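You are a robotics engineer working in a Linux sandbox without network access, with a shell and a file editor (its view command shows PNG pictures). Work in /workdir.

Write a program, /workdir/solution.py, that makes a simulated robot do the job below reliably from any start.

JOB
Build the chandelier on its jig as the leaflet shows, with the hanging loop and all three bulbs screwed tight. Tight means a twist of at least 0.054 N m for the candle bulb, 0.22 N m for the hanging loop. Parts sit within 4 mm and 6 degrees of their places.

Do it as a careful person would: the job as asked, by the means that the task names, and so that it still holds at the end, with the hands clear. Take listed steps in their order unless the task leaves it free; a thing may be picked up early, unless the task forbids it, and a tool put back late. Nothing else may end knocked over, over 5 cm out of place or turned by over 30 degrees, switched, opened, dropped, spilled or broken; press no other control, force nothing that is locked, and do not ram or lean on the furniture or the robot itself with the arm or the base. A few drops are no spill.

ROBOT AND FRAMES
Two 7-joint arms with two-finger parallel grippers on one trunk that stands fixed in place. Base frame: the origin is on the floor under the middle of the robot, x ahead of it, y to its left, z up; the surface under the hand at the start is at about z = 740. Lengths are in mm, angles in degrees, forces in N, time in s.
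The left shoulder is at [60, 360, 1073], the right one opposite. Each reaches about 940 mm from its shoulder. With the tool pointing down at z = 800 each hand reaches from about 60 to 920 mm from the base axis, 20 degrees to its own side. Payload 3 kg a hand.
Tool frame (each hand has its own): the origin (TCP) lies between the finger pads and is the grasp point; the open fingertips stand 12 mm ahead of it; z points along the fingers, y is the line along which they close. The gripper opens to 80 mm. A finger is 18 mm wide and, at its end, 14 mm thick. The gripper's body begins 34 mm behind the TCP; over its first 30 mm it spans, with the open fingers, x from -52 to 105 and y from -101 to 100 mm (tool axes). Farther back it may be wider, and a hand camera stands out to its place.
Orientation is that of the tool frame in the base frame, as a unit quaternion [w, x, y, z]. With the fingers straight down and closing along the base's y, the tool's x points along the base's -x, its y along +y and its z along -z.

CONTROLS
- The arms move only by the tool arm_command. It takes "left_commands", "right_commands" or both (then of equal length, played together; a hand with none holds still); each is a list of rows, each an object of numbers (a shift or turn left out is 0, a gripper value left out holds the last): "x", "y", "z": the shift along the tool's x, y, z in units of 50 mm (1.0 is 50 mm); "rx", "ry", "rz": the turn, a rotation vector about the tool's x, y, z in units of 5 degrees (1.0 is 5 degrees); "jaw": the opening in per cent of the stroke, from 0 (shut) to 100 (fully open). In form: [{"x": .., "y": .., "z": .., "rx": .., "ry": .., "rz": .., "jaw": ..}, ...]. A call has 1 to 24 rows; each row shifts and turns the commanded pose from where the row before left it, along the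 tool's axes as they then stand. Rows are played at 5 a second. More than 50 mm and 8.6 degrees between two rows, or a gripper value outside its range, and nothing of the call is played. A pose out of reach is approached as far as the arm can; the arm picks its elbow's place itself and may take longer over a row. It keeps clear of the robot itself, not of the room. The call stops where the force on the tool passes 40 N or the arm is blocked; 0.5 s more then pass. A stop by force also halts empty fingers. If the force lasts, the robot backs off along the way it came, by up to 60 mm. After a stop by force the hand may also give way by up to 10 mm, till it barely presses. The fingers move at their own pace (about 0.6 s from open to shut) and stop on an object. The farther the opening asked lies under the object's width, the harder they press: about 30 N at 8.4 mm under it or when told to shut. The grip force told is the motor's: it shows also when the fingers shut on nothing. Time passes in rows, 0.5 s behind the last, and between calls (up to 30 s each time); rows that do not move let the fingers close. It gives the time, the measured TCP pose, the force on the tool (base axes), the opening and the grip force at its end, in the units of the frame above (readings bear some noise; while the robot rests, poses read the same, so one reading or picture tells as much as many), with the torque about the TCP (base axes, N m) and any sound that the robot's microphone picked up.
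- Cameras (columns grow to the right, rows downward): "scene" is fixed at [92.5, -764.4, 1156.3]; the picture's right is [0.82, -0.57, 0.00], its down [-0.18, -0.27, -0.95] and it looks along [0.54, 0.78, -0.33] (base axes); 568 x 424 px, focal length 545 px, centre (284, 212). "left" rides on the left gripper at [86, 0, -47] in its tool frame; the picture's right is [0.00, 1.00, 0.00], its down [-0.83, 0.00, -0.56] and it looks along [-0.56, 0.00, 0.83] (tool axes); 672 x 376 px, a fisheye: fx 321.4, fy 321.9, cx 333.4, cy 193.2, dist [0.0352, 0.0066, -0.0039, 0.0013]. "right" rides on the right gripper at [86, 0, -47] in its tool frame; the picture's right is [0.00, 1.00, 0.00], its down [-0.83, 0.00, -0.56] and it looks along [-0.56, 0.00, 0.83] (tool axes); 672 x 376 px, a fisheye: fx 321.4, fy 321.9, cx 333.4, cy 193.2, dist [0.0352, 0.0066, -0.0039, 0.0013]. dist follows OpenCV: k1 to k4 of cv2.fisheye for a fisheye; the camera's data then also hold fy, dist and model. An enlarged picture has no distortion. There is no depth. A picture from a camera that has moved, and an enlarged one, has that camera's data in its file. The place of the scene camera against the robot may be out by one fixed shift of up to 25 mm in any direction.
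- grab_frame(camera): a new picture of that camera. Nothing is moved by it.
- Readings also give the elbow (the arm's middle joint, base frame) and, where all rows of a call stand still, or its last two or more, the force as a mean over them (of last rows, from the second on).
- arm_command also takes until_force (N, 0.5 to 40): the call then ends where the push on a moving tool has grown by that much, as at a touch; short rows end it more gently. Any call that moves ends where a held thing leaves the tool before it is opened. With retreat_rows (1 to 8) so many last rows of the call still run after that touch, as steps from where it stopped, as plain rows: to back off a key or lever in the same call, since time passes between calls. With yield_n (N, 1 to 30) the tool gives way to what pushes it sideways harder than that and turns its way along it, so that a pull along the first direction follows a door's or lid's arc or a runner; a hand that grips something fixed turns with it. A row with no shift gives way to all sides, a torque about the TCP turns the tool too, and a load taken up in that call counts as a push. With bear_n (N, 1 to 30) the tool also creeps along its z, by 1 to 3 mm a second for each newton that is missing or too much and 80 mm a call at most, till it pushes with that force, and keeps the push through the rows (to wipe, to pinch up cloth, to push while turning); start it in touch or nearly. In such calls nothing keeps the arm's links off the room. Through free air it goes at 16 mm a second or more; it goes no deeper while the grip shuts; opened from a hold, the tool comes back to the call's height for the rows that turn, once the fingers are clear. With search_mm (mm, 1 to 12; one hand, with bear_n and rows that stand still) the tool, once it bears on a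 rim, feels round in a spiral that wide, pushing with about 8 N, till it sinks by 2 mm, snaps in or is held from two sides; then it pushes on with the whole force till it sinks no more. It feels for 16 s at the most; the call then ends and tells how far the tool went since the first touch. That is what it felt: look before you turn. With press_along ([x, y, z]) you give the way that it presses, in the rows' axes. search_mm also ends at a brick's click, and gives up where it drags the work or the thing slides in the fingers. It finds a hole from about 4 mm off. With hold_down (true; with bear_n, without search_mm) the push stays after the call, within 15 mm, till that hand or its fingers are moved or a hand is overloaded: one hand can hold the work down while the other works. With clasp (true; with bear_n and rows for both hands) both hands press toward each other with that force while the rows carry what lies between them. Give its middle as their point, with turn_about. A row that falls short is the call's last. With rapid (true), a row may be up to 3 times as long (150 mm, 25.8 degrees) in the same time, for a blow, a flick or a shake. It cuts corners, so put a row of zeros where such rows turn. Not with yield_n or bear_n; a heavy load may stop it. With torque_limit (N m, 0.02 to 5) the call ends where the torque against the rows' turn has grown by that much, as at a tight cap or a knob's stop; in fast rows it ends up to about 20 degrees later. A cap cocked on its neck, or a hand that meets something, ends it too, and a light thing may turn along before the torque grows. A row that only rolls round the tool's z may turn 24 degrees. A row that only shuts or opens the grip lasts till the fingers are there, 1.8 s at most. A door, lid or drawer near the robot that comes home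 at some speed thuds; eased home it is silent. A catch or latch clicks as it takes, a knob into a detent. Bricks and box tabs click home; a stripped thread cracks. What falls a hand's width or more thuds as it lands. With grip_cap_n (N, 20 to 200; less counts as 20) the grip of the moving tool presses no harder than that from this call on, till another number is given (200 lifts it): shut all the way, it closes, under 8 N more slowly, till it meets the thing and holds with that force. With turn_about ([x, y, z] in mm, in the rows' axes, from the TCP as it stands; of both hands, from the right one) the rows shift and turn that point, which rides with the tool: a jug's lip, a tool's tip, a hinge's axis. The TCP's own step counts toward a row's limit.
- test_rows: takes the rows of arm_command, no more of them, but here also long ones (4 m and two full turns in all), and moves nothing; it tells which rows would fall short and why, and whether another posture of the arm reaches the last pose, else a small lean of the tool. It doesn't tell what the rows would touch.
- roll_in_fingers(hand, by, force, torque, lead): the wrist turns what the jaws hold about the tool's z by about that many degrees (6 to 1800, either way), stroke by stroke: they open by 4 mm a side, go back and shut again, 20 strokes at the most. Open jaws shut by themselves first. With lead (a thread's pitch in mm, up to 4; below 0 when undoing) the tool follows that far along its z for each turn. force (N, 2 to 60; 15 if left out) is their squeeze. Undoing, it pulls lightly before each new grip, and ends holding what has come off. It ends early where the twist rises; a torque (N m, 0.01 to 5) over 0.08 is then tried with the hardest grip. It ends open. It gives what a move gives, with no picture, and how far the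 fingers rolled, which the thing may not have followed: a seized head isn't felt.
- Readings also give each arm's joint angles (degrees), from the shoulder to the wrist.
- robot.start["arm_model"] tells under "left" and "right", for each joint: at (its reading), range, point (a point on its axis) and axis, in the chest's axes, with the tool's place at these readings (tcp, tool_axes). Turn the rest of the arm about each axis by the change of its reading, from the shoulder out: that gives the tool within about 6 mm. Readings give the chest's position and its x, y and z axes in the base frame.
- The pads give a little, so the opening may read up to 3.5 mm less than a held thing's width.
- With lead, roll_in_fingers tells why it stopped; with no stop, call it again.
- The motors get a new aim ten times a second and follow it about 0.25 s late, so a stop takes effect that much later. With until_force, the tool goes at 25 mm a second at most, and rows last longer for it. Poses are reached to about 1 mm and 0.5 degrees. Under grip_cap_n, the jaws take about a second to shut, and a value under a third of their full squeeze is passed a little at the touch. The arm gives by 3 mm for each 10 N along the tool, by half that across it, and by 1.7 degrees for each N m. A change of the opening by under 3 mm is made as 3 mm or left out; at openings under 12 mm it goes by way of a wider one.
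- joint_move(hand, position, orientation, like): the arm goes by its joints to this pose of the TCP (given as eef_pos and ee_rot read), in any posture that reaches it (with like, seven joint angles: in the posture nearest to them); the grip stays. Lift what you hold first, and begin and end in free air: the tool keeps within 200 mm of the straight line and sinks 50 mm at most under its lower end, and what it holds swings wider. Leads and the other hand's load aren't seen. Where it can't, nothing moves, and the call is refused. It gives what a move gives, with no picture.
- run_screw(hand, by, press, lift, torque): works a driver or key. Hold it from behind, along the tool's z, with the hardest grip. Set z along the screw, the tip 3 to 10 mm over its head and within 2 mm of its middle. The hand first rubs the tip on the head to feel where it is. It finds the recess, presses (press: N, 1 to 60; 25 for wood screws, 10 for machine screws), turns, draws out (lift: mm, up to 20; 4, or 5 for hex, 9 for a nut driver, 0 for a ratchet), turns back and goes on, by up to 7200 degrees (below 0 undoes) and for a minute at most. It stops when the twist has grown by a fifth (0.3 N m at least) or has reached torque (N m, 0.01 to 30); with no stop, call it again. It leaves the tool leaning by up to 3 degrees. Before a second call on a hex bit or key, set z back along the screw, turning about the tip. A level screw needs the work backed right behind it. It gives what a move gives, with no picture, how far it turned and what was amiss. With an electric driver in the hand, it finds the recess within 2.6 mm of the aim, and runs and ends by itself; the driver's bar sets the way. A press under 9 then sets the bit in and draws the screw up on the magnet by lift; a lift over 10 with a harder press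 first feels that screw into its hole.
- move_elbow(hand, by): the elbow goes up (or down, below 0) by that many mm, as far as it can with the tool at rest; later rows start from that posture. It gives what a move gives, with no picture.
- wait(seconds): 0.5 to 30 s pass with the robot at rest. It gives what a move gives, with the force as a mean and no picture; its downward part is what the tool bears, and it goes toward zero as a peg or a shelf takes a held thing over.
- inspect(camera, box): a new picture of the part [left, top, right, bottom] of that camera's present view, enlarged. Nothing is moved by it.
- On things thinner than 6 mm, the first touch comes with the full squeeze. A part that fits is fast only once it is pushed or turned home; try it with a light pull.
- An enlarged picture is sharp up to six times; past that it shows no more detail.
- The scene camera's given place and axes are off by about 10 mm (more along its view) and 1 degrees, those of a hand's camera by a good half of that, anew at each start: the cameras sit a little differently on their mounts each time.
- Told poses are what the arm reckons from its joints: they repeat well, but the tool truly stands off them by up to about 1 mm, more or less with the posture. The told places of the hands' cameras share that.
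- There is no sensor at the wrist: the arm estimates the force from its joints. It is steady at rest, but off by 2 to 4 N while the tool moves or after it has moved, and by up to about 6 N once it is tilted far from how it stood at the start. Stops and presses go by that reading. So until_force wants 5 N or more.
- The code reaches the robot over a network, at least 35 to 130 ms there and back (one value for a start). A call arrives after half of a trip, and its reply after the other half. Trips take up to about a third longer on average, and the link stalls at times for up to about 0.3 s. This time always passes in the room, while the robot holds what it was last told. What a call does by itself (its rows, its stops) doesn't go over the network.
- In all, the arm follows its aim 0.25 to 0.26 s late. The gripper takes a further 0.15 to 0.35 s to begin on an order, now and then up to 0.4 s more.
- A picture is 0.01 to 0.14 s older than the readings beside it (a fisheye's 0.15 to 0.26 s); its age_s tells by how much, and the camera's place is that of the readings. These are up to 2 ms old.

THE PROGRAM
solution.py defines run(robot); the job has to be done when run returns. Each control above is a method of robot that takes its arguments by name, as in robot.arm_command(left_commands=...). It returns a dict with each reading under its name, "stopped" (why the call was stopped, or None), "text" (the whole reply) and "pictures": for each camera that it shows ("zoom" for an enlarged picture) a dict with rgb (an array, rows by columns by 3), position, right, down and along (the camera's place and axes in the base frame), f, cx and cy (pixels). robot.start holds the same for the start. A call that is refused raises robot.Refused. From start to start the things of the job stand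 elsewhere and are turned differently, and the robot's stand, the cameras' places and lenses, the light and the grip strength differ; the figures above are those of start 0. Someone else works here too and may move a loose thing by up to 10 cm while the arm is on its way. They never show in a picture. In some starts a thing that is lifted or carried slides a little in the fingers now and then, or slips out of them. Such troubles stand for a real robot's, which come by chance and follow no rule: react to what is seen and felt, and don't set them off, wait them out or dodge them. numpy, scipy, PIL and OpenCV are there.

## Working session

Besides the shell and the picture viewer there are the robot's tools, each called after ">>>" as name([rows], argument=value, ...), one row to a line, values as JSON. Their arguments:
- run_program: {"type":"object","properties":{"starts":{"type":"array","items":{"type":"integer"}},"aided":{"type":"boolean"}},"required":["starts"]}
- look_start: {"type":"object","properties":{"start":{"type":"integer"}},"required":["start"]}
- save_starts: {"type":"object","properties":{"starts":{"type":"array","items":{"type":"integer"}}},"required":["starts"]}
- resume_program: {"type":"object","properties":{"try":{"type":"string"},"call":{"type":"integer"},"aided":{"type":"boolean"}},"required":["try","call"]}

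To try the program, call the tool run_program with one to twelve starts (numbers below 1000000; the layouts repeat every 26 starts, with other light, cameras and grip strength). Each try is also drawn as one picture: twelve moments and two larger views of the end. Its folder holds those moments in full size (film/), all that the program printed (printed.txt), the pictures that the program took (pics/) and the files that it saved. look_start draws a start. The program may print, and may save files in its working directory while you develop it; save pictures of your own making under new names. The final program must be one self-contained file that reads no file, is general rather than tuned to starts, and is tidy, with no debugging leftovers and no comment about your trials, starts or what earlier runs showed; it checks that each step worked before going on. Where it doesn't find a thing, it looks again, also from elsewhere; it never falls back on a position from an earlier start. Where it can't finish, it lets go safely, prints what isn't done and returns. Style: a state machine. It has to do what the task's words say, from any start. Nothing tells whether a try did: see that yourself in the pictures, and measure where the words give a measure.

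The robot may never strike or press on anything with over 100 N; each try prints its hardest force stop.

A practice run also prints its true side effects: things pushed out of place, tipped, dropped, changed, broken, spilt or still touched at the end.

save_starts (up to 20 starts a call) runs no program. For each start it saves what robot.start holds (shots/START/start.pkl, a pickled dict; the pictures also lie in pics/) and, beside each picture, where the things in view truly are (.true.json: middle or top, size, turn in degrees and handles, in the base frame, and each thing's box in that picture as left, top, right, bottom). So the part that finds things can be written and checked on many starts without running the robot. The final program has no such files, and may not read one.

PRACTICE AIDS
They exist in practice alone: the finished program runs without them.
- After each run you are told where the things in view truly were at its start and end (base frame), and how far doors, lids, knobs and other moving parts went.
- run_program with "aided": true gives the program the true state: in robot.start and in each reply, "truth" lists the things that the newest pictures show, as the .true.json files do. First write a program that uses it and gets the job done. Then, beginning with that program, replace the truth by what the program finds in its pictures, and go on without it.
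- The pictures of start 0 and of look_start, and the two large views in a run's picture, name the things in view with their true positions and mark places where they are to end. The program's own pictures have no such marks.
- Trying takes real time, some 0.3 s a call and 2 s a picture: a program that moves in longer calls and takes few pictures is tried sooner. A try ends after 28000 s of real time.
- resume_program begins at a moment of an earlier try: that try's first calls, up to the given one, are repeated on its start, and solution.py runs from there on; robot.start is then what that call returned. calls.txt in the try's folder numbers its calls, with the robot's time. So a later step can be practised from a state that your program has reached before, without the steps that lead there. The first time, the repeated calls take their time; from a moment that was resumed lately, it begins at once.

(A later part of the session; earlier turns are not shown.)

```bash
cd /workdir && cat src/g_calibration.py src/g_survey.py src/g_tumble.py
```

```text
# ---------------------------------------------------------------------------------------------
# Finding the jig and calibrating the cameras on it
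# ---------------------------------------------------------------------------------------------

HUB_MARKS = np.array([(*corner, HUB_TOP) for corner in HEXAGON.polygon] + [(0, 0, STEM_TOP)])
CALIBRATION_STANCES = ((50, 15), (0, -8), (0, 22), (-50, 5), (-90, 30), (-140, 15), (-180, 34))
ROUGH_SPREAD = (12, 12, 12, 2, 2, 2)
LOOKOUTS = ((380, -30), (260, -30), (380, -280), (380, 60))


def grid(xs, ys, step):
    lines = np.arange(*xs, step), np.arange(*ys, step), [TABLE]
    return np.stack(np.meshgrid(*lines), -1).reshape(-1, 3)


def stance_over(arm, point, height, azimuth, tilt):
    """A tool pose, `height` over the table, that looks at the point; it leans as far as it must."""
    about = np.cross(UP, heading(bearing(arm.shoulder - point)))
    for lean in (0, 8, 16, 24, 32):
        rotation = turn(lean * about) @ tool_rotation(azimuth, tilt)
        camera = Pose(R=rotation) * CAMERA
        distance = (point[2] - TABLE - height - camera.p[2]) / camera.axis[2]
        stance = Pose(point - distance * camera.axis - camera.p, rotation)
        if camera.axis[2] < -0.6 and arm.strain([stance])[0] < 2.5:
            return stance
    return None


def visit(shop, arm, point, height, azimuth, tilt):
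    """Points the camera at the point, if the arm can; tells whether it does."""
    stance = stance_over(arm, point, height, azimuth, tilt)
    if stance is None:
        return False
    try:
        shop.travel(arm, stance.shifted(UP * shop.headroom(arm, stance)))
    except StepFailed:
        return False
    arm.settle()
    return True


def best_match(shape, rests, places, views, step, spread):
    scores = scan(shape, rests, places, views, step)
    rest, place = np.unravel_index(scores.argmax(), scores.shape)
    guess = rests[rest].shifted(places[place])
    return fit_shape(shape, views, guess, spread, search=step)


def find_jig(shop):
    arm = shop.arms[1]
    rests = [Pose(R=rot_z(yaw)) for yaw in range(-88, 90, 8)]
    places = grid((330, 850), (-330, 330), 6)
    for lookout in (None, *LOOKOUTS):
        if lookout:
            shop.travel(arm, Pose((*lookout, TABLE + 350), tool_rotation(180)))
        fit = best_match(SHAPES["jig with hub"], rests, places, [arm.frame()], 6, [6, 6, 6, 1, 1, 5])
        if fit.score > 0.6:
            return shop.set_jig(fit.pose)
    raise CannotFinish("the jig was not found")


def pad_marks(frames, width):
    """The outer front corners of the dark finger pads: their places, and where they are seen."""
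    view = frames[0]
    picture = np.max([frame.rgb.mean(2, np.float32) for frame in frames], 0)
    corners = np.array([(9.2, side * (width / 2 + 9.5), 10.2) for side in (-1, 1)])
    ahead, outward = np.mgrid[-17:17:0.1, -17:17:0.1]
    seen = []
    for corner in corners:
        offsets = np.stack([0 * ahead, np.sign(corner[1]) * outward, ahead], -1)
        uv = view.project(view.tool(corner + offsets))
        front, flank = np.gradient(ndimage.gaussian_filter(sample(picture, uv), 3.5))
        response = (np.maximum(ndimage.uniform_filter1d(flank, 90, 0, origin=44), 0) ** 0.5
                    * np.maximum(ndimage.uniform_filter1d(front, 60, 1, origin=29), 0))
        response[np.hypot(ahead, outward) > 8] = 0
        seen.append(uv[np.unravel_index(response.argmax(), response.shape)])
    return view, view.tool(corners), np.array(seen)


def rough_mount(views, hub):
    """The camera's shift along its view that lets the jig's outline fit best."""
    def score(mount):
        for view in views:
            view.pose = view.told * mount
        return sum(fit_shape(SHAPES["jig with hub"], [view], hub, ROUGH_SPREAD, search=30).score
                   for view in views)

    return max((Pose(UP * depth) for depth in (0, -11, 11, -22, 22)), key=score)


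def adjust(views, mount, hub, shape, spread, search=0.0, pads=None):
    """The camera's mount and the hub's pose that agree best with all the views."""
    marks = []
    for view in views:
        view.pose = view.told * mount
        fit = fit_shape(shape, [view], hub, spread, search=search)
        if fit.score > 0.45:
            marks.append((view, view.project(fit.pose(HUB_MARKS))))
    if len(marks) < 4:
        raise StepFailed("too few good views of the jig")

    def gaps(change):
        moved = hub * small_pose(change[6:])
        found = [turn_of(moved.R)[:2]]
        pairs = [(view, moved(HUB_MARKS), seen) for view, seen in marks]
        for view, points, seen in pairs + ([pads] if pads else []):
            view.pose = view.told * mount * small_pose(change[:6])
            found.append((view.project(points) - seen).ravel() * 300 / view.f)
        return np.concatenate(found)

    change = least_squares(gaps, np.zeros(12), loss="soft_l1").x
    return mount * small_pose(change[:6]), hub * small_pose(change[6:])


def facing_pockets(hub, views):
    """The hub's pose, turned so that its x points along a pocket."""
    def brightness(pose):
        pockets = pose([POCKET_RADIUS * heading(a) + HUB_TOP * UP for a in (0, 120, 240)])
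        return sum(float(sample(view.rgb, view.project(pockets)).sum()) for view in views)

    return min((hub * Pose(R=rot_z(yaw)) for yaw in (0, 180)), key=brightness)


def calibrate(shop, arm):
    """Finds how the camera sits on the hand, and how far the arm's readings are off."""
    hub, views, frames = shop.jig.pose, [], []
    for azimuth, tilt in CALIBRATION_STANCES:
        if visit(shop, arm, hub((0, 0, 110)), 320, 180 + arm.side * azimuth, tilt):
            views.append(arm.zoom(hub(HUB_MARKS), 45))
            frames.append(arm.frame())
    mount, hub = adjust(views, rough_mount(views[:3], hub), hub, SHAPES["jig with hub"], ROUGH_SPREAD, 30)
    for _ in range(2):
        frames[0].pose = frames[0].told * mount
        mount, hub = adjust(views, mount, hub, SHAPES["hub in jig"], [2, 2, 2, 0.5, 0.5, 0.5],
                            pads=pad_marks(frames, arm.width))
    hub = facing_pockets(hub, views)
    if not shop.other(arm).calibrated:
        shop.set_jig(Pose((*hub.p[:2], TABLE), rot_z(bearing(hub.R[:, 0]))))
    error = hub.p - shop.jig.pose.p
    arm.mount, arm.bias, arm.calibrated = mount, arm.bias + error, True
    arm.aim = arm.pose
    for frame in frames:
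        frame.pose, frame.tool = (frame.told * mount).shifted(-error), frame.tool.shifted(-error)
    return frames
# ---------------------------------------------------------------------------------------------
# Finding the parts and what else stands on the table
# ---------------------------------------------------------------------------------------------

# How a thing looks: how many there are, its material and a point that shows it, its ways of
# resting (as laid out, and after a fall), how finely it is searched for, and the least score.
Look = namedtuple("Look", "count material probe laid fallen step sure", defaults=(3, 0.47))


def turned_round(tipped, step, span=360):
    return [rot_z(yaw) @ tipped for yaw in range(-span // 2, span // 2, step)]


UPRIGHT, TIPPED = [np.eye(3)], turned_round(rot_y(90), 10, 180)
LOOKS = {
    "leaflet": Look(1, None, (0, 0, 0), turned_round(np.eye(3), 2, 64), [], 9, 0.55),
    "hub": Look(1, "black", (0, 0, HUB_TOP), turned_round(np.eye(3), 6, 60), []),
    "arm": Look(3, "black", (0, 0, 70), turned_round(np.eye(3), 20),
                turned_round(rot_x(90), 8) + turned_round(rot_x(-90), 8), 4, 0.35),
    "strip": Look(1, "wood", (0, 0, 15), turned_round(np.eye(3), 5, 180), [], 5),
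    "cover": Look(1, "black", (0, 0, 16), UPRIGHT, []),
    "cup": Look(3, "brass", (19, 0, 2), UPRIGHT, []),
    "collar": Look(1, "brass", (0, 0, 12), UPRIGHT, TIPPED),
    "column": Look(1, "black", (0, 0, 37), UPRIGHT, TIPPED),
    "loop": Look(1, "black", (0, 0, 16), turned_round(rot_y(107), 15), UPRIGHT),
    "bulb": Look(3, "white", (0, 0, 42), turned_round(rot_y(95), 15), []),
    "sleeve": Look(3, "cream", (0, 0, 25), UPRIGHT, TIPPED),
    "shade": Look(3, "cream", (0, 0, 55), UPRIGHT, TIPPED, 3, 0.42),
}
STANDING_HEIGHTS = {"hub": -HUB_FOOT, "arm": 8.0}
SPIN_STEPS = {"arm": 7, "loop": 15}


def is_upright(pose):
    return pose.axis[2] > 0.9


def stands_level(pose):
    return pose.axis[2] > 0.9995


def nearest_rest(kind, rotation):
    """The way of resting that a part which is put down like this comes to."""
    axis = rotation[:, 2]
    rests = [rot_z(bearing(axis) - bearing(rest[:, 2])) @ rest
             for rest in LOOKS[kind].laid + LOOKS[kind].fallen if rest[2, 2] < 0.9]
    if axis[2] > 0.9 or not rests:
        return rot_z(bearing(rotation[:, 0]))
    if kind not in TURNED_PARTS:
        return aligning(axis, rests[0][:, 2]) @ rotation
    return max(rests, key=lambda rest: (rest * rotation).sum())


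def resting(kind, rotation):
    """The thing's pose when it rests on z = 0 in this way, with its probe over the origin."""
    probe = rotation @ LOOKS[kind].probe
    if rotation[2, 2] > 0.9:
        height = STANDING_HEIGHTS.get(kind, 0.0)
    else:
        height = -(SHAPES[kind].surface(2.5) @ rotation.T)[:, 2].min()
    return Pose((-probe[0], -probe[1], height), rotation)


def set_on_table(kind, pose):
    """The pose that a part comes to when it is lowered on to the table like this."""
    place = vec(*pose(LOOKS[kind].probe)[:2], TABLE)
    return resting(kind, nearest_rest(kind, pose.R)).shifted(place)


def likely_places(kind, rest, places, views):
    """The places where most of the views show the thing's material."""
    if LOOKS[kind].material is None:
        return places[places[:, 0] > places[:, 0].mean()]
    probes = places + rest(LOOKS[kind].probe)
    votes = np.zeros(len(places))
    for view in views:
        uv = view.project(probes)
        shown = view.shows(uv) & (np.linalg.norm(probes - view.pose.p, axis=1) < 620)
        votes += shown * (view.shows_material(LOOKS[kind].material, uv) - 0.45)
    return places[votes > 0.6]


def spun(kind, pose):
    """The pose turned about its axis by more and more, if the part is not round."""
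    steps = sorted(range(-6, 7), key=abs)[1:] if kind in SPIN_STEPS else []
    return [pose * Pose(R=rot_z(step * SPIN_STEPS[kind])) for step in steps]


def refit(shop, thing, views, slack):
    """Fits a thing that rests somewhere to the views, from a guess up to `slack` mm off."""
    kind, pose = thing.kind, thing.pose
    match = Match(thing, nearest_views(views, pose(thing.shape.middle), 6), shop.around(thing))
    if stands_level(pose):
        yaw = 0 if LOOKS[kind].laid is UPRIGHT else 4
        return match.attempt([pose], [4, 4, 0.7, 0, 0, yaw], slack)
    propped = [4, 4, 1.5, 5, 5, 8]
    match.attempt([set_on_table(kind, pose)], [4, 4, 0.7, 1, 1, 8], slack)
    match.attempt([pose], propped, slack, 0.06)
    if match.score > 0.25:
        match.attempt(spun(kind, match.pose), propped, slack, 0.06, 0.58)
    return match


def is_new(shop, kind, pose):
    """Whether a part in this pose would be none of the things that are known."""
    probe = pose(LOOKS[kind].probe)
    return all(np.linalg.norm(probe - thing.pose(LOOKS[thing.kind].probe)) > 20
               for thing in shop.standing() if thing.kind not in FIXTURES)


def find(shop, kind, count, views, places, fallen=False):
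    """Up to `count` things of a kind at these places of the table; the clearest come first."""
    look, found = LOOKS[kind], []
    places = places[shop.is_bare(places)]
    for rotations in (look.laid, look.fallen if fallen else []):
        rests = [resting(kind, rotation) for rotation in rotations]
        likely = likely_places(kind, rests[0], places, views) if rests else []
        if len(likely):
            scores = scan(SHAPES[kind], rests, likely, views, look.step)
            for _ in range(count + 2):
                rest, place = np.unravel_index(scores.argmax(), scores.shape)
                if scores[rest, place] > 0.12:
                    guess = Thing(kind, rests[rest].shifted(likely[place]))
                    found.append(refit(shop, guess, views, look.step))
                    scores[:, np.linalg.norm(likely - likely[place], axis=1) < 25] = 0
    things = []
    for fit in sorted(found, key=lambda fit: -fit.score):
        apart = all(flat_distance(fit.pose(look.probe), thing.pose(look.probe)) > 30
                    for thing in things)
        if fit.score > look.sure and apart and is_new(shop, kind, fit.pose):
            things.append(Thing(kind, fit.pose))
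            if kind == "hub":
                things[-1].pose = facing_pockets(fit.pose, nearest_views(views, fit.pose.p, 4))
    return things[:count]


def add_rack(shop):
    """The rack stands under the three arms."""
    arms = [arm.pose for arm in shop.of_kind("arm")]
    if len(arms) == 3 and not shop.of_kind("rack"):
        middle = np.mean([pose.p for pose in arms], 0)
        facing = bearing(sum(pose.R[:, 0] for pose in arms))
        shop.things.append(Thing("rack", Pose((*middle[:2], TABLE), rot_z(facing))))


def table_places(shop, step):
    x, y, _ = shop.jig.pose.p
    return grid((x - 280, x + 400), (y - 660, y + 620), step)


def overview(shop, arm, shift=0.0, azimuth=180.0):
    """Pictures of this arm's half of the table."""
    frames = []
    for ahead, aside in ((150, 0), (150, 220), (150, 440), (-130, 440), (-130, 220)):
        point = shop.jig.pose.p + vec(ahead + shift, arm.side * (aside - abs(shift)), 0)
        if visit(shop, arm, point, 330, azimuth, 22):
            frames.append(arm.frame())
    return frames


def look_round(shop, place):
    """Pictures of a place of the table from several sides, by the nearer arm if it can."""
    frames = []
    for arm in sorted(shop.arms, key=lambda arm: flat_distance(arm.shoulder, place)):
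        for azimuth in (180, 110, 250, 50, 310):
            if len(frames) < 4 and visit(shop, arm, place, 230, azimuth, 15):
                frames.append(arm.frame())
    return frames


def check_neighbours(shop, views, place):
    """Measures the loose parts near a place anew, and forgets those that are no longer there."""
    for part in shop.loose():
        if flat_distance(part.pose.p, place) < 150:
            fit = refit(shop, part, views, 4)
            if fit.score > LOOKS[part.kind].sure:
                part.seen_at(fit.pose)
            elif fit.score:
                shop.things.remove(part)


def find_on_seat(shop, seat, views):
    """A part that has dropped on to its seat, or part of the way, if the views show one."""
    likeness = Thing(seat.kind, seat.goal)
    near = nearest_views(views, likeness.pose(likeness.shape.middle), 4)
    guesses = [seat.goal.shifted(UP * rise) for rise in np.arange(-seat.thread, seat.depth + 3, 4)]
    match = Match(likeness, near, shop.around(likeness)).attempt(guesses, [1, 1, 3, 2, 2, 2], 0)
    return Thing(seat.kind, match.pose) if match.score > 0.5 else None


def take_stock(shop, views, fallen, near=None):
    """Adds what the views show of the things not yet known; returns the kinds still missing."""
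    for kind, look in LOOKS.items():
        missing = look.count - len(shop.of_kind(kind))
        if missing and (near is None or kind not in FIXTURES):
            places = table_places(shop, look.step)
            if near is not None:
                places = places[np.linalg.norm(places - near, axis=1) < 220]
            shop.things += find(shop, kind, missing, views, places, fallen)
            add_rack(shop)
            shop.arms[0].settle()
    return [kind for kind, look in LOOKS.items() if len(shop.of_kind(kind)) < look.count]
# ---------------------------------------------------------------------------------------------
# Finding a part that has fallen: it may lie anyhow, on the table or on other things
# ---------------------------------------------------------------------------------------------

TWO_WAY_PARTS = ("column", "collar", "sleeve", "shade")
SPINS = {"arm": range(0, 360, 15), "loop": range(0, 180, 30)}


def underside(points):
    """The lowest of the points over each small patch of the table."""
    points = points[np.argsort(points[:, 2])]
    return points[np.unique(np.round(points[:, :2] / 6) @ (1, 1000), return_index=True)[1]]


def ways_to_lie(kind, relief, places):
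    """Yields poses about a part's centre, each with the places at which the part may rest so.

    It may rest where no further tilt would let its centre sink.
    """
    points, centre = SHAPES[kind].surface(7), SHAPES[kind].surface(2.5).mean(0)
    ground = np.maximum(relief.widen(2.5) - 1.5, TABLE)
    cells, seen = relief.cells(places), set()
    spins, pitches = SPINS.get(kind, [0]), np.arange(0, 181, 7.5)

    def heights(pose):
        under = underside(pose(points))
        offsets = relief.cells(places[0] + under) - cells[0]
        below = ground.take(offsets[:, None] + cells, mode="clip")
        return (below - under[:, 2:].astype(np.float32)).max(0)

    for yaw in range(0, 360, 10):
        poses = [Pose(R=rot_z(yaw) @ rot_y(pitch) @ rot_z(spin)) * Pose(-centre)
                 for spin, pitch in product(spins, pitches)]
        levels = np.reshape([heights(pose) for pose in poses], (len(spins), len(pitches), -1))
        lowest = ndimage.minimum_filter(levels, (3, 3, 1), mode=("wrap", "nearest", "nearest"))
        for pose, level, least in zip(poses, *(a.reshape(len(poses), -1) for a in (levels, lowest))):
            key = tuple(np.round(pose.R if kind in SPINS else pose.axis, 2).ravel())
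            if key not in seen and (level == least).any():
                seen.add(key)
                yield pose, np.c_[places[:, :2], level][level == least]


def find_fallen(shop, kind, views, origin, reach):
    """The part, if the views show it within reach of the place over which it was lost."""
    look, guesses = LOOKS[kind], []
    places = table_places(shop, 4)
    places = places[np.linalg.norm(places - origin, axis=1) < reach]
    clouds = [thing.surface(2.5) for thing in shop.standing()]
    for ceiling in (45, UNSEEN_HEIGHT):
        relief = Relief(TABLE, [cloud[cloud[:, 2] < TABLE + ceiling] for cloud in clouds])
        for pose, spots in ways_to_lie(kind, relief, places):
            if not SHAPES[kind].clear:
                spots = likely_places(kind, pose, spots, views)
            if len(spots):
                scores = scan(SHAPES[kind], [pose], spots, views, 4)[0]
                guesses.append((scores.max(), pose.shifted(spots[scores.argmax()])))
        fits = [refit(shop, Thing(kind, pose), views, 4) for pose in islice(varied(guesses), 30)]
        fits = [fit for fit in fits if fit.score > look.sure and is_new(shop, kind, fit.pose)]
        if fits:
            return Thing(kind, top_first(kind, max(fits, key=score_of).pose, origin))
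    return None


def varied(guesses):
    """Yields the poses of scored guesses, best first, but only a few for any one place."""
    counts = Counter()
    for _, pose in sorted(guesses, key=lambda guess: -guess[0]):
        patch = tuple(pose.p // 30)
        counts[patch] += 1
        if counts[patch] < 4:
            yield pose


def top_first(kind, pose, origin):
    """A part that looks alike from both ends has toppled with its top away from where it fell."""
    middle = pose(SHAPES[kind].middle)
    if kind in TWO_WAY_PARTS and pose.axis @ (unit((middle - origin) * (1, 1, 0)) + 2 * UP) < 0:
        return pose.turned(turn(180 * pose.R[:, 0]), middle)
    return pose


def take_fallen(shop, views, missing, origin, reach):
    """Adds the missing parts that lie in odd ways; returns the kinds of parts still missing."""
    left = []
    for kind in missing:
        if kind not in FIXTURES:
            found = find_fallen(shop, kind, views, origin, reach)
            shop.things += [found] if found else []
            left += [kind] if len(shop.of_kind(kind)) < LOOKS[kind].count else []
    return left
```

```bash
cd /workdir && cat src/h_planning.py
```

```text
# ---------------------------------------------------------------------------------------------
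# Planning: which hand takes which part, how, and where to
# ---------------------------------------------------------------------------------------------

# Where a part is held: the height on its axis, its width there, and how far off the hand's middle
# it lies before the fingers shut. A standing part is held by its top. A lying one is held near
# its foot to be passed on. To be put aside it may also be held askew, by so many degrees.
Hold = namedtuple("Hold", "height width aside", defaults=(0,))
TOP_HOLDS = {"hub": Hold(195, 10), "arm": Hold(101, 17), "cover": Hold(33.5, 24),
             "column": Hold(71, 22), "collar": Hold(14, 36), "loop": Hold(33, 34),
             "cup": Hold(15, 60), "sleeve": Hold(42, 25), "bulb": Hold(42, 32),
             "shade": Hold(96, 54)}
FOOT_HOLDS = {"arm": Hold(68, 17), "column": Hold(30, 22), "loop": Hold(7, 26),
              "sleeve": Hold(12, 25), "bulb": Hold(6, 11), "shade": Hold(55, 54)}
ASKEW = (0, 25, -25)
ASIDE_HOLDS = {
    "arm": {Hold(68, 17): (0,), Hold(30, 8): (0,)},
    "column": {Hold(height, 22): ASKEW for height in (15, 37, 60)},
    "collar": {Hold(12, 36): (0,), Hold(12, 24): (90,)},
    "sleeve": {Hold(12, 25): ASKEW, Hold(39, 25): ASKEW, Hold(25, 51): (90,)},
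    "shade": {Hold(height, 54): (0,) for height in (30, 55, 80)},
    "bulb": {Hold(42, 32): (0,), Hold(41, 35): (20, -20, 40, -40), Hold(32, 64): (90,)},
    "loop": {Hold(7, 26): (0,), Hold(33, 34): (0, 15, -15, 30, -30),
             Hold(24, 51): (60, -60, 75, -75, 90)},
}
AZIMUTHS = range(360, 0, -10)
TILTS = (0, 10, -10, 20, -20, 30, -30, 45)
DEEPEST_CONTACT = 9.5

# A grasp: tool poses for one hold with their costs, the grips in which it leads to the seat, and
# whether those are the other hand's.
Grasp = namedtuple("Grasp", "hold tools costs grips passed_on", defaults=((), False))
Choice = namedtuple("Choice", "cost tool drop", defaults=(np.inf, None, 0.0))
# A plan: `arm` takes `part` at `tool`, and `placer` brings it in `grip` to a seat or to a spot.
Plan = namedtuple("Plan", "cost part arm hold tool placer grip spot",
                  defaults=(np.inf, *[None] * 7))


def opening_for(hold):
    return min(hold.width + 18 + 2 * hold.aside, STROKE)


def tilt_cost(tilt):
    return 0.07 * abs(tilt) + 0.002 * tilt ** 2


def cost_of(option):
    return option.cost


def best_of(costs, tools, drops=None):
    best = int(np.argmin(costs))
    return Choice(costs[best], tools[best], 0.0 if drops is None else drops[best])


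def lowest_fingertip(rotation, width):
    corners = np.array(list(product((-9.5, 9.5), (-width / 2 - 14, width / 2 + 14), [12])))
    return (corners @ rotation[2]).min()


@lru_cache(maxsize=None)
def top_grip(kind, azimuth, tilt):
    """The pose, in the tool's frame, of a part that is held by its top."""
    rotation = tool_rotation(azimuth, tilt)
    height = max(TOP_HOLDS[kind].height, 2.5 - lowest_fingertip(rotation, 0))
    return Pose(UP * height, rotation).inverse()


def settled(kind, hold, grip):
    """The grip once the fingers have shut: they centre the part, and set a tube square to them."""
    centre, closing = grip(UP * hold.height), vec(0, 1, 0)
    if kind in TWO_WAY_PARTS and abs(grip.axis @ closing) < 0.6:
        grip = grip.turned(aligning(grip.axis, across(grip.axis, closing)), centre)
    return grip.shifted(-closing * centre[1])


def rising_way(tool):
    """The most upward direction that stays midway between the fingers."""
    return across(UP, tool.R[:, 1])


def top_grasps(part):
    kind = part.kind
    groups = [(AZIMUTHS, 0)] if kind != "loop" else [((0, 180), 0)]
    if kind == "arm":
        groups = [([side + skew], abs(skew) / 8) for side in (90, 270) for skew in (0, 30, -30, 60, -60)]
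    elif kind == "hub":
        groups = [([azimuth], 0) for azimuth in range(0, 360, 30)]
    for tilt, (azimuths, cost) in product(TILTS, groups):
        tools = [part.pose * top_grip(kind, azimuth, tilt).inverse() for azimuth in azimuths]
        yield Grasp(TOP_HOLDS[kind], tools, np.full(len(tools), cost + tilt_cost(tilt)),
                    [top_grip(kind, azimuths[0], tilt)])


def side_grasp(part, hold, skews, flips, tilts):
    """Tool poses round a lying part, each as deep as the table allows or a little higher."""
    centre, tools, costs = part.pose(UP * hold.height), [], []
    leans = (0,) if hold.aside else (0, 12, -12, 24, -24)
    for skew, flip, tilt, lean, aside in product(skews, flips, tilts, leans, {hold.aside, -hold.aside}):
        azimuth = bearing(-part.pose.axis) + skew + flip
        tool = Pose(centre, turn(lean * heading(azimuth)) @ tool_rotation(azimuth, tilt))
        way = rising_way(tool)
        least = (TABLE + 1.5 - centre[2] - lowest_fingertip(tool.R, opening_for(hold))) / way[2]
        for rise in np.arange(max(least, 0), DEEPEST_CONTACT, 3):
            tools.append(tool.shifted(way * rise + aside * tool.R[:, 1]))
            costs.append(tilt_cost(tilt) + 2 * tilt_cost(lean) + min(abs(skew) / 6, 6)
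                         + 0.1 * rise ** 2 + 0.6 * hold.aside)
    return Grasp(hold, tools, np.array(costs))


def side_grasps(part):
    kind = part.kind
    if kind in FOOT_HOLDS:
        under = 90 * round(bearing(-part.pose.R[2]) / 90) if kind == "arm" else 0
        grasp = side_grasp(part, FOOT_HOLDS[kind], [0], [0], (0, -12, -24))
        yield grasp._replace(grips=[top_grip(kind, under, tilt) for tilt in (0, 10)], passed_on=True)
    else:
        grasp = side_grasp(part, Hold(12, 36), [0], [0], [40])
        yield grasp._replace(grips=[tool.inverse() * part.pose for tool in grasp.tools[:1]])
    for hold, skews in ASIDE_HOLDS[kind].items():
        for aside in {0, max(0, (STROKE - 18 - hold.width) / 2)}:
            yield side_grasp(part, hold._replace(aside=aside), skews, (0, 180), (0, 15, -15, 30, -25, 40))


@lru_cache(maxsize=40)
def grasps(kind, pose):
    lying = kind in ASIDE_HOLDS and not is_upright(pose)
    return [grasp for grasp in (side_grasps if lying else top_grasps)(Thing(kind, pose)) if grasp.tools]


def free_turns(costs):
    """For each step of a clockwise round, how many steps on from it are roomy as well."""
    ahead = np.array([np.roll(costs < 8, -step) for step in range(len(costs))])
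    return np.maximum(np.cumprod(ahead, 0).sum(0) - 1, 0)


class Scene:
    """The table as it is or as it will be, for costing the hand's poses."""

    def __init__(self, shop, things, seat=None):
        self.shop, self.seat = shop, seat
        self.relief = Relief(TABLE, [thing.surface(2.5) for thing in things])
        self.seatings = {}
        if seat:
            under = [thing for thing in things if flat_distance(thing.pose.p, seat.goal.p) < 6]
            self.under = Relief(0, [thing.surface(2) for thing in under])
            self.around = Relief(TABLE, [thing.surface(2.5) for thing in things if thing not in under])

    def holding(self, arm, hold, tools, costs=0.0):
        """The best of these tool poses for taking a part up or putting it down."""
        costs = costs + self.relief.crowding(arm, tools, hand_surface(opening_for(hold)))
        raised = [tool.shifted(UP * (TALLEST_PART + 25)) for tool in tools]
        return best_of(costs + 0.2 * arm.strain(raised), tools)

    def setting(self, arm, hold, grip, spot, slack=0):
        """The best tool pose for having a part just over the spot, turned by `slack` at most."""
        hold, yaws = hold._replace(aside=0), np.arange(-slack, slack + 1, 10)
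        costs = abs(yaws) / 20
        if is_upright(spot):
            yaws, costs = [0] if hold == TOP_HOLDS["arm"] else AZIMUTHS, 0.0
        tool, centre = spot * grip.inverse(), spot(UP * hold.height)
        sunk = TABLE - tool.p[2] - lowest_fingertip(tool.R, opening_for(hold))
        tool = tool.shifted(UP * np.clip(sunk + 3, 3, 12))
        tools = [tool.turned(rot_z(yaw), centre) for yaw in yaws]
        return self.holding(arm, hold, tools, costs + max(sunk, 0))

    def seating(self, arm, grip):
        """The best tool pose for the part in its seat, and how far short of it to let go."""
        if (arm, grip) not in self.seatings:
            seat, surface = self.seat, hand_surface(opening_for(TOP_HOLDS[self.seat.kind]))
            tools = [seat.goal * Pose(R=rot_z(azimuth)) * grip.inverse()
                     for azimuth in ([0] if seat.kind in KEYED_PARTS else AZIMUTHS)]
            drops = np.maximum(self.under.lifts(arm, tools, surface, 3), 0)
            lowest = [tool.shifted(UP * drop) for tool, drop in zip(tools, drops)]
            costs = self.around.crowding(arm, lowest, surface)
            if seat.thread:
                costs = costs + 60 / (1 + free_turns(costs))
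            costs += 0.2 * drops + 0.2 * arm.strain([tool.shifted(UP * (seat.depth + 45))
                                                           for tool in tools])
            costs[drops > np.clip(seat.depth - 25, 0, 30)] = np.inf
            self.seatings[arm, grip] = best_of(costs, tools, drops)
        return self.seatings[arm, grip]

    def pick(self, part, arms=None):
        """The best plan for just taking the part up."""
        best = Plan()
        for grasp, arm in product(grasps(part.kind, part.pose), arms or self.shop.arms):
            if grasp.costs.min() + 1 < best.cost:
                pick = self.holding(arm, *grasp[:3])
                if pick.cost < best.cost:
                    best = Plan(pick.cost, part, arm, grasp.hold, pick.tool, arm)
        return best

    def delivery(self, part):
        """The best plan for bringing the part straight to the seat."""
        best = Plan()
        for grasp, arm in product(grasps(part.kind, part.pose), self.shop.arms):
            placer = self.shop.other(arm) if grasp.passed_on else arm
            for grip in grasp.grips if grasp.costs.min() + 2 < best.cost else ():
                onward = self.seating(placer, grip).cost
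                if grasp.costs.min() + onward < best.cost:
                    pick = self.holding(arm, *grasp[:3])
                    if pick.cost + onward < best.cost:
                        best = Plan(pick.cost + onward, part, arm, grasp.hold, pick.tool, placer, grip)
        return best


class Planner:
    """Chooses the next move: a part to its seat, or a part out of the way or within reach."""
    MOST_MOVES = 4

    def __init__(self, shop):
        self.shop = shop
        self.verdicts = {}
        self.moves = Counter()

    def next_plan(self, seat):
        parts = [part for part in self.shop.loose() if part.kind == seat.kind]
        awkward = [part for part in self.shop.loose() if part not in parts and self.in_the_way(part)]
        stuck = [part for part in parts if flat_distance(part.pose.p, seat.goal.p) < 20]
        parts = stuck or parts
        plan = next((plan for plan in self.options(seat, parts, awkward) if plan.part), None)
        if plan is None:
            raise CannotFinish(f"no hand can bring a {seat.kind} to its place")
        self.moves[plan.part] += plan.spot is not None
        return plan

    def options(self, seat, parts, awkward):
        """Plans in the order of preference: roomy ones before those that pass close by things."""
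        limits = (TIGHT, 3 * TIGHT)
        for limit, part in product(limits, awkward):
            yield self.removal(part, limit)
        direct = min((self.scene([part], seat).delivery(part) for part in parts), key=cost_of)
        for limit in limits:
            if direct.cost < limit:
                yield direct
            for part in parts:
                yield self.unblocking(part, Scene.delivery, limit, seat)
            for part in parts:
                yield self.removal(part, limit)

    def scene(self, without, seat=None):
        return Scene(self.shop, self.shop.standing(*without), seat)

    def seats_for(self, part):
        return [seat for seat in self.shop.seats if seat.kind == part.kind and seat.part in (None, part)]

    def built_before(self, seat):
        """The fixtures, and the chandelier as it stands when this seat's turn comes."""
        earlier = self.shop.seats[:self.shop.seats.index(seat)]
        fixtures = [thing for thing in self.shop.things if thing.kind in FIXTURES]
        return fixtures + [each.thing for each in earlier]

    def in_the_way(self, part):
        """Whether the growing chandelier would touch the part, or shut the hands out from it."""
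        if self.verdicts.get(part, [None])[0] is not part.pose:
            whole = Relief(TABLE, [seat.thing.surface(2.5) for seat in self.shop.seats])
            later = Scene(self.shop, self.built_before(self.seats_for(part)[-1]))
            covered = whole.over(part.surface(6), 9).max() > TABLE
            self.verdicts[part] = part.pose, covered or later.pick(part).cost >= TIGHT
        return self.verdicts[part][1]

    def removal(self, part, limit):
        """A plan that puts the part aside or else, first, a neighbour that hinders this."""
        plan = self.putting_aside(part, limit)
        return plan if plan.part else self.unblocking(part, Scene.pick, limit)

    def unblocking(self, part, attempt, limit, seat=None):
        """A plan that puts aside a neighbour which hinders the attempt."""
        places = [part.pose.p, seat.goal.p] if seat else [part.pose.p]

        def works_without(things):
            return attempt(self.scene([part, *things], seat), part).cost < limit

        def distance(thing):
            return min(flat_distance(thing.pose.p, place) for place in places)

        near = sorted((thing for thing in self.shop.movable() if thing is not part and distance(thing) < 230),
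                      key=lambda thing: (thing.kind == "hub", distance(thing) - thing.surface(8)[:, 2].max()))
        if works_without([]):
            return Plan()
        while works_without(near):
            needed = list(near)
            for thing in near[::-1]:
                if works_without([other for other in needed if other is not thing]):
                    needed.remove(thing)
            for thing in needed:
                if (plan := self.putting_aside(thing, limit, places)).part:
                    return plan
                near.remove(thing)
        return Plan()

    def spots(self, part, pose, avoid=()):
        """Free spots of the table for a part that is turned like this, with costs; best first."""
        shop, pose = self.shop, set_on_table(part.kind, pose)
        places = grid(*shop.area, 25)
        taken = shop.standing(part) + [seat.thing for seat in shop.seats]
        room = cKDTree(np.concatenate([thing.surface(8)[:, :2] for thing in taken]))
        size = np.ptp(pose(part.shape.surface(8))[:, :2], axis=0).max() / 2
        gaps = room.query(places[:, :2])[0] - size
        for place in avoid:
            gaps = np.minimum(gaps, np.linalg.norm((places - place)[:, :2], axis=1) - size - 130)
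        shifts = (places - pose(part.shape.middle)) * (1, 1, 0)
        costs = 0.12 * np.maximum(110 - gaps, 0) + np.linalg.norm(shifts, axis=1) / 200
        return [(costs[i], pose.shifted(shifts[i])) for i in np.argsort(costs) if gaps[i] > 12]

    def putting_aside(self, part, limit, avoid=()):
        """The best plan that leaves the part where it can later be fetched from."""
        if self.moves[part] >= self.MOST_MOVES or (part.kind == "arm" and is_upright(part.pose)):
            return Plan()
        now, seats = self.scene([part]), self.seats_for(part)
        seat = seats[0] if seats[0] is self.shop.next_seat() else seats[-1]
        picks = [plan for arm in self.shop.arms if (plan := now.pick(part, [arm])).cost < limit]
        waiting = [each.kind for each in self.shop.seats[self.shop.seats.index(seat):]]
        others = [thing for thing in self.shop.loose() if thing.kind in waiting and thing is not part]
        later = Scene(self.shop, self.built_before(seat) + others, seat)
        best = Plan()
        for cost, spot in self.spots(part, part.pose, avoid) if picks else ():
            if cost + 12 > best.cost:
                break
            for yaw, plan in product([0] if is_upright(part.pose) else range(0, 360, 30), picks):
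                turned = spot.turned(rot_z(yaw), spot(part.shape.middle))
                grip = settled(part.kind, plan.hold, plan.tool.inverse() * part.pose)
                there = plan.cost + now.setting(plan.arm, plan.hold, grip, turned).cost
                if there < limit and cost + there + 2 < best.cost:
                    onward = later.delivery(Thing(part.kind, turned)).cost
                    if onward < limit and cost + there + onward < best.cost:
                        best = plan._replace(cost=cost + there + onward, spot=turned)
        return best
```

```bash
cd /workdir && cat src/i_handling.py
```

```text
# ---------------------------------------------------------------------------------------------
# Handling parts
# ---------------------------------------------------------------------------------------------

SEEN = 0.35
HOVER = 32.0
SWINGS = (0, 15, -15, 30, -30)
# How far a part is held off to one side while its host is measured, and how much of that is looked at.
SIGHTINGS = {"hub": (0, 110), "arm": (0, 70), "cover": (60, 45), "cup": (35, 45), "shade": (14, 150)}


class PartLost(StepFailed):
    """A part is not where it was thought to be."""

    def __init__(self, part):
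        super().__init__(f"the {part.kind} is not where it should be")
        self.part = part


def sight(shop, arm, thing, spread, search, points=None):
    """Measures a thing anew, in an enlarged picture of it or of some of its points."""
    points = thing.surface(8) if points is None else points
    view = arm.zoom(points, 6 + search)
    return fit_shape(thing.shape, [view], thing.pose, spread, Pose(points.mean(0)),
                     shop.around(thing), search)


def sight_loose(shop, arm, part):
    match = refit(shop, part, [arm.zoom(part.surface(8), 14)], 8)
    if match.score < SEEN:
        raise PartLost(part)
    part.seen_at(match.pose)


def check_grip(shop, arm):
    """Measures how the part sits in the fingers; it may have slid."""
    part = arm.load
    if not arm.holds():
        raise StepFailed(f"the {part.kind} has slipped out")
    part.pose = arm.pose * arm.grip
    tool, crosswise = arm.pose, angle_between(part.pose.axis, arm.pose.axis) < 125
    twist = 3 if crosswise or part.kind in TURNED_PARTS else 0
    slid = [4, 1.5 if crosswise else 0.7, 6, 2, 8, 2 * twist]
    match = Match(part, [arm.zoom(part.surface(8), 12)], shop.around(part), tool)
    match.attempt([part.pose], [1.5, 0.7, 1, 1, 2, twist], 3)
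    match.attempt([part.pose], slid, 9, 0.05)
    if crosswise:
        match.attempt(spun(part.kind, match.pose), slid, 5, 0.08, 0.5)
    swung = [part.pose.turned(turn(tool.R @ (0, swing, skew)), tool.p)
             for swing, skew in product(SWINGS, SWINGS if crosswise else [0])]
    if match.attempt(swung[1:], slid, 9, 0.15, 0.45).score > 0.25:
        part.seen_at(match.pose)
        arm.grip = tool.inverse() * part.pose


def home_in(arm, tool, way, distances):
    """Nears the tool pose in steps that each take out the error of the last."""
    for distance in distances:
        error = tool.shifted(way * distance) * arm.pose.inverse()
        if arm.feel(error * arm.aim, shift=12, until_force=12):
            raise StepFailed("the hand met something")


def close_on(arm, part, hold, tool, way):
    """Goes the last way to the tool pose, feeling for anything in between, and grips the part."""
    if arm.feel(arm.aim.shifted(tool.p - arm.pose.p), shift=5, until_force=8):
        if (arm.pose.p - tool.p) @ way > 2:
            raise StepFailed(f"the fingers met something on the way to the {part.kind}")
        arm.feel(arm.aim.shifted(way))
    if not arm.shut_on(hold.width):
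        arm.jaw(opening_for(hold))
        raise PartLost(part)
    arm.take(part)
    arm.grip = settled(part.kind, hold, arm.grip)


def fetch(shop, plan):
    arm, part, hold = plan.arm, plan.part, plan.hold
    shop.set_opening(arm, opening_for(hold))
    above = part.surface(8)[:, 2].max() + HOVER - plan.tool.p[2]
    shop.travel(arm, plan.tool.shifted(UP * above))
    before = part.pose
    sight_loose(shop, arm, part)
    centre = before(UP * hold.height)
    swing = turn_of(part.pose.R @ before.R.T)[2]
    tool = plan.tool.turned(rot_z(swing), centre).shifted((part.pose(UP * hold.height) - centre) * (1, 1, 0))
    if not np.isfinite(Scene(shop, shop.standing(part)).holding(arm, hold, [tool]).cost):
        raise StepFailed(f"there is no room for the hand at the {part.kind}")
    way = rising_way(tool)
    home_in(arm, tool, way, [above - 4, above - 10])
    close_on(arm, part, hold, tool, way)
    shop.unseat(part)
    arm.move(arm.aim.shifted(UP * 35), shift=12)
    check_grip(shop, arm)


def let_go(shop, arm, part, width):
    """Opens the fingers and lifts them above the part and whatever it sits on."""
    arm.jaw(width)
    arm.load = arm.grip = None
    top = max(thing.surface(8)[:, 2].max() for thing in shop.standing()
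              if flat_distance(thing.pose.p, part.pose.p) < 6)
    clear = arm.aim.shifted(rising_way(arm.aim) * 20)
    clear = Pose((*clear.p[:2], max(top + HOVER, clear.p[2])), clear.R)
    arm.move(arm.aim.shifted(rising_way(arm.aim) * 20), clear, clear, shift=15)


def put_down(shop, arm, hold, spots, slack):
    """Sets the held part down at the first of the spots where the hand has room.

    A lying part may touch down with one end first.
    """
    part, scene, best = arm.load, Scene(shop, shop.standing()), Choice()
    for spot, swing in product(spots, SWINGS[:1] if is_upright(spots[0]) else SWINGS[:3]):
        grip = Pose(R=rot_y(swing)) * arm.grip
        best = min(best, scene.setting(arm, hold, grip, spot, slack), key=cost_of)
        if best.cost < TIGHT:
            break
    if best.tool is None:
        raise StepFailed(f"there is no room to put the {part.kind} down")
    arm.trying = best.tool
    shop.travel(arm, best.tool.shifted(UP * 25))
    check_grip(shop, arm)
    rest = Thing(part.kind, set_on_table(part.kind, part.pose))
    landing = arm.aim.shifted(UP * (rest.surface(2.5)[:, 2].min() - part.surface(2.5)[:, 2].min()))
    arm.feel(landing.shifted(UP * 1.5), shift=4, until_force=12)
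    arm.feel(landing.shifted(-UP * 2.5), shift=2, until_force=5)
    part.pose = set_on_table(part.kind, arm.pose * arm.grip)
    let_go(shop, arm, part, opening_for(hold._replace(aside=0)))
    arm.trying = None
    sight_loose(shop, arm, part)


def set_down_here(shop):
    """Lowers the held part until it rests on whatever is under it, and lets go."""
    arm = shop.holder()
    part, gap = arm.load, arm.pose(arm.surface())[:, 2].min() - TABLE
    arm.feel(arm.aim.shifted(-UP * gap), shift=5, until_force=6)
    part.pose = arm.pose * arm.grip
    let_go(shop, arm, part, arm.width + 18)


def meeting_pose(shop, giver, taking):
    """Where the giver offers the part: both hands lean toward each other, low over the table."""
    taker, relief = shop.other(giver), Scene(shop, shop.standing()).relief
    if cKDTree(GRIPPER.surface(11)).query(taking(GRIPPER.surface(11)))[0].min() < 6:
        raise StepFailed("the hands would touch each other")
    down, apart = unit(UP + taking.axis), unit(taking.axis - UP)
    outward = heading(90 * giver.side)
    rotation = np.c_[-UP, outward, np.cross(-UP, outward)] @ np.array([down, apart, np.cross(down, apart)])
    offsets = product((-200, -150, -80), range(-225, 226, 75), (110, 150, 190, 240, 300))
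    places = [shop.jig.pose.p + offset for offset in offsets]
    offers = [Pose(place, rot_y(pitch) @ rotation) for place, pitch in product(places, (0, -15))]
    costs = np.array([(offer.p[2] - TABLE) / 25 for offer in offers])
    for arm, hand in ((giver, Pose()), (taker, taking)):
        costs += 2 * np.max([relief.crowding(arm, [offer * hand * Pose(-UP * back) for offer in offers],
                                             arm.surface()) for back in range(0, 101, 20)], 0)
    if not np.isfinite(costs.min()):
        raise StepFailed("there is no room for the hands to meet")
    return offers[int(np.argmin(costs))]


def sight_offered(giver, taker):
    """Measures the part in one hand with the other's camera; it may have swung in the fingers."""
    part, tool, spread = giver.load, giver.pose, [2, 2, 2, 2, 4, 2]
    match = Match(part, [taker.zoom(part.surface(8), 22)], [(fingers(giver.width), tool)], tool)
    match.attempt([part.pose.turned(turn(swing * tool.R[:, 1]), tool.p)
                   for swing in (0, 12, -12, 24, -24, 36, -36)], spread, 5, enough=0.6)
    if match.attempt(spun(part.kind, match.pose), spread, 5, 0.08, 0.5).score < SEEN:
        raise StepFailed(f"the {taker.name} camera does not see the {part.kind}")
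    part.seen_at(match.pose)
    giver.grip = tool.inverse() * part.pose


def hand_over(shop, giver, grip):
    """The other hand takes the held part by its top, in this grip."""
    taker, part = shop.other(giver), giver.load
    hold = TOP_HOLDS[part.kind]

    def taking():
        roll = 0 if part.kind in TURNED_PARTS else bearing(giver.grip.R[2])
        return giver.grip * Pose(R=rot_z(roll)) * grip.inverse()

    shop.park(taker)
    taker.jaw(opening_for(hold))
    shop.travel(giver, meeting_pose(shop, giver, taking()))
    check_grip(shop, giver)
    tool, back = giver.pose * taking(), part.pose.axis
    shop.fly(taker, tool.shifted(back * 100))
    taker.move(tool.shifted(back * 60), tool.shifted(back * 60), shift=20)
    sight_offered(giver, taker)
    if angle_between(back, part.pose.axis) > 10:
        raise StepFailed(f"the {part.kind} has swung round in the fingers")
    tool = giver.pose * taking()
    home_in(taker, tool, back, [48, 40])
    try:
        close_on(taker, part, hold, tool, back)
    except StepFailed as failure:
        taker.move(tool.shifted(back * 60), shift=15)
        raise StepFailed(f"the {taker.name} hand did not get the {part.kind}") from failure
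    giver.jaw(giver.width + 16)
    giver.load = giver.grip = None
    giver.move(giver.aim * Pose(-UP * 40), giver.aim * Pose(-UP * 100), shift=20)
    check_grip(shop, taker)


def holding_at(arm, goal):
    """The tool pose, nearest to the present one, that has the held part at the goal."""
    if arm.load.kind not in KEYED_PARTS:
        now = arm.pose * arm.grip
        goal = Pose(goal.p, aligning(now.axis, goal.axis) @ now.R)
    return goal * arm.grip.inverse()


def sight_host(shop, arm, seat, tool):
    """Hovers over the seat, a wide part held off to one side, and measures what it goes on."""
    host, (aside, extent) = seat.base, SIGHTINGS.get(seat.kind, (14, 45))
    hover = tool.shifted(UP * (seat.depth + 22) - aside * heading(bearing(tool.R[:, 0])))
    lift = Scene(shop, shop.standing()).relief.lifts(arm, [hover], arm.surface(), 9)[0]
    shop.travel(arm, hover.shifted(UP * max(lift, 0)))
    check_grip(shop, arm)
    points = host.surface(5)
    mouth = seat.goal((-ARM_SPAN, 0, 35) if seat.kind == "arm" else UP * seat.depth)
    points = points[np.linalg.norm(points - mouth, axis=1) < extent]
    fit = sight(shop, arm, host, [2, 2, 0.4, 0.4, 0.4, seat.kind in KEYED_PARTS], 5, points)
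    if fit.score > SEEN:
        host.pose = fit.pose
    arm.move(Pose((*holding_at(arm, seat.goal).p[:2], arm.aim.p[2]), arm.aim.R), shift=20)


def ease_in(arm, seat, tool):
    """Starts the hub into its close nest: a corner dips in, is pushed home, and the rest follows."""
    corners = [seat.goal.R @ heading(30 + 60 * i) for i in range(6)]
    corner = max(corners, key=lambda corner: corner @ tool.R[:, 1] * (-1) ** len(arm.failures))

    def tipped(ahead, height, tilt):
        pose = tool.turned(turn(tilt * np.cross(UP, corner)), seat.goal(UP * HUB_FOOT))
        return pose.shifted(ahead * corner + UP * (seat.depth + height))

    arm.move(tipped(-2.5, 12, 7), shift=10, swing=2)
    home_in(arm, tipped(-2.5, 2.6, 7), UP, [7, 4, 0])
    error = arm.aim * tipped(-2.5, 2.6, 7).inverse()
    way = (2.5, 2.6, 7), (2.5, 0, 5), (2, -2.5, 2.5), (1.5, -4, 0), (0, -6, 0)
    arm.feel(*(error * tipped(*step) for step in way), shift=1.5, swing=0.5, until_force=10)


def insert(shop, arm, seat):
    """Slides the held part on to its seat, as far as the hand can follow it."""
    choice = Scene(shop, shop.standing(), seat).seating(arm, arm.grip)
    if not np.isfinite(choice.cost):
        raise StepFailed(f"the {arm.name} hand cannot bring the {seat.kind} to its seat")
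    arm.trying = choice.tool
    sight_host(shop, arm, seat, choice.tool)
    tool, way = holding_at(arm, seat.goal), seat.goal.axis

    def left():
        return (arm.pose.p - tool.p) @ way

    if seat.kind == "hub":
        ease_in(arm, seat, tool)
    else:
        home_in(arm, tool, way, [seat.depth + gap for gap in (14, 8, 3)])
    lowest, before = choice.drop or -3, np.inf
    for _ in range(7):
        arm.feel(arm.aim.shifted(-way * (left() - lowest)), shift=2.5, until_force=5)
        blocked, before = abs(left() - before) < 1.5, left()
        if blocked and seat.kind != "hub" and (left() > seat.depth - 5 or seat.kind == "arm"):
            arm.play([{}] * 2, bear_n=5, search_mm=3, press_along=list(-way @ arm.pose.R))
            arm.aim, before = arm.pose, np.inf
        if not arm.holds():
            raise StepFailed(f"the {seat.kind} has slipped out")
        if left() < choice.drop + 2.5:
            break
    if left() > max(choice.drop + 2.5, seat.depth - 25):
        raise StepFailed(f"the {seat.kind} does not go on")
    arm.load.pose = seat.upright(Pose(seat.goal.p, (arm.pose * arm.grip).R))


def check_seated(shop, arm, seat, part):
    """Makes sure that the part is down on its seat; a part that is stuck higher up is found."""
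    part.pose = seat.upright(Pose(seat.goal(-UP * seat.thread), part.pose.R))
    spread, points = [3, 3, 2, 1, 1, 2 if part.kind in TURNED_PARTS else 0], part.surface(8)
    for heights in np.arange(0, seat.thread + 4, 3), np.arange(0, seat.depth + seat.thread + 6, 5):
        view = arm.zoom(np.concatenate([points, points + UP * heights[-1]]), 12)
        match = Match(part, [view], shop.around(part))
        match.attempt([part.pose.shifted(UP * height) for height in heights], spread, 6)
        if match.score > SEEN and seat.bears(match.pose):
            part.pose = match.pose
            return
    if match.score < SEEN + 0.1:
        raise PartLost(part)
    part.pose = match.pose
    raise StepFailed(f"the {part.kind} is not down on its seat")
```

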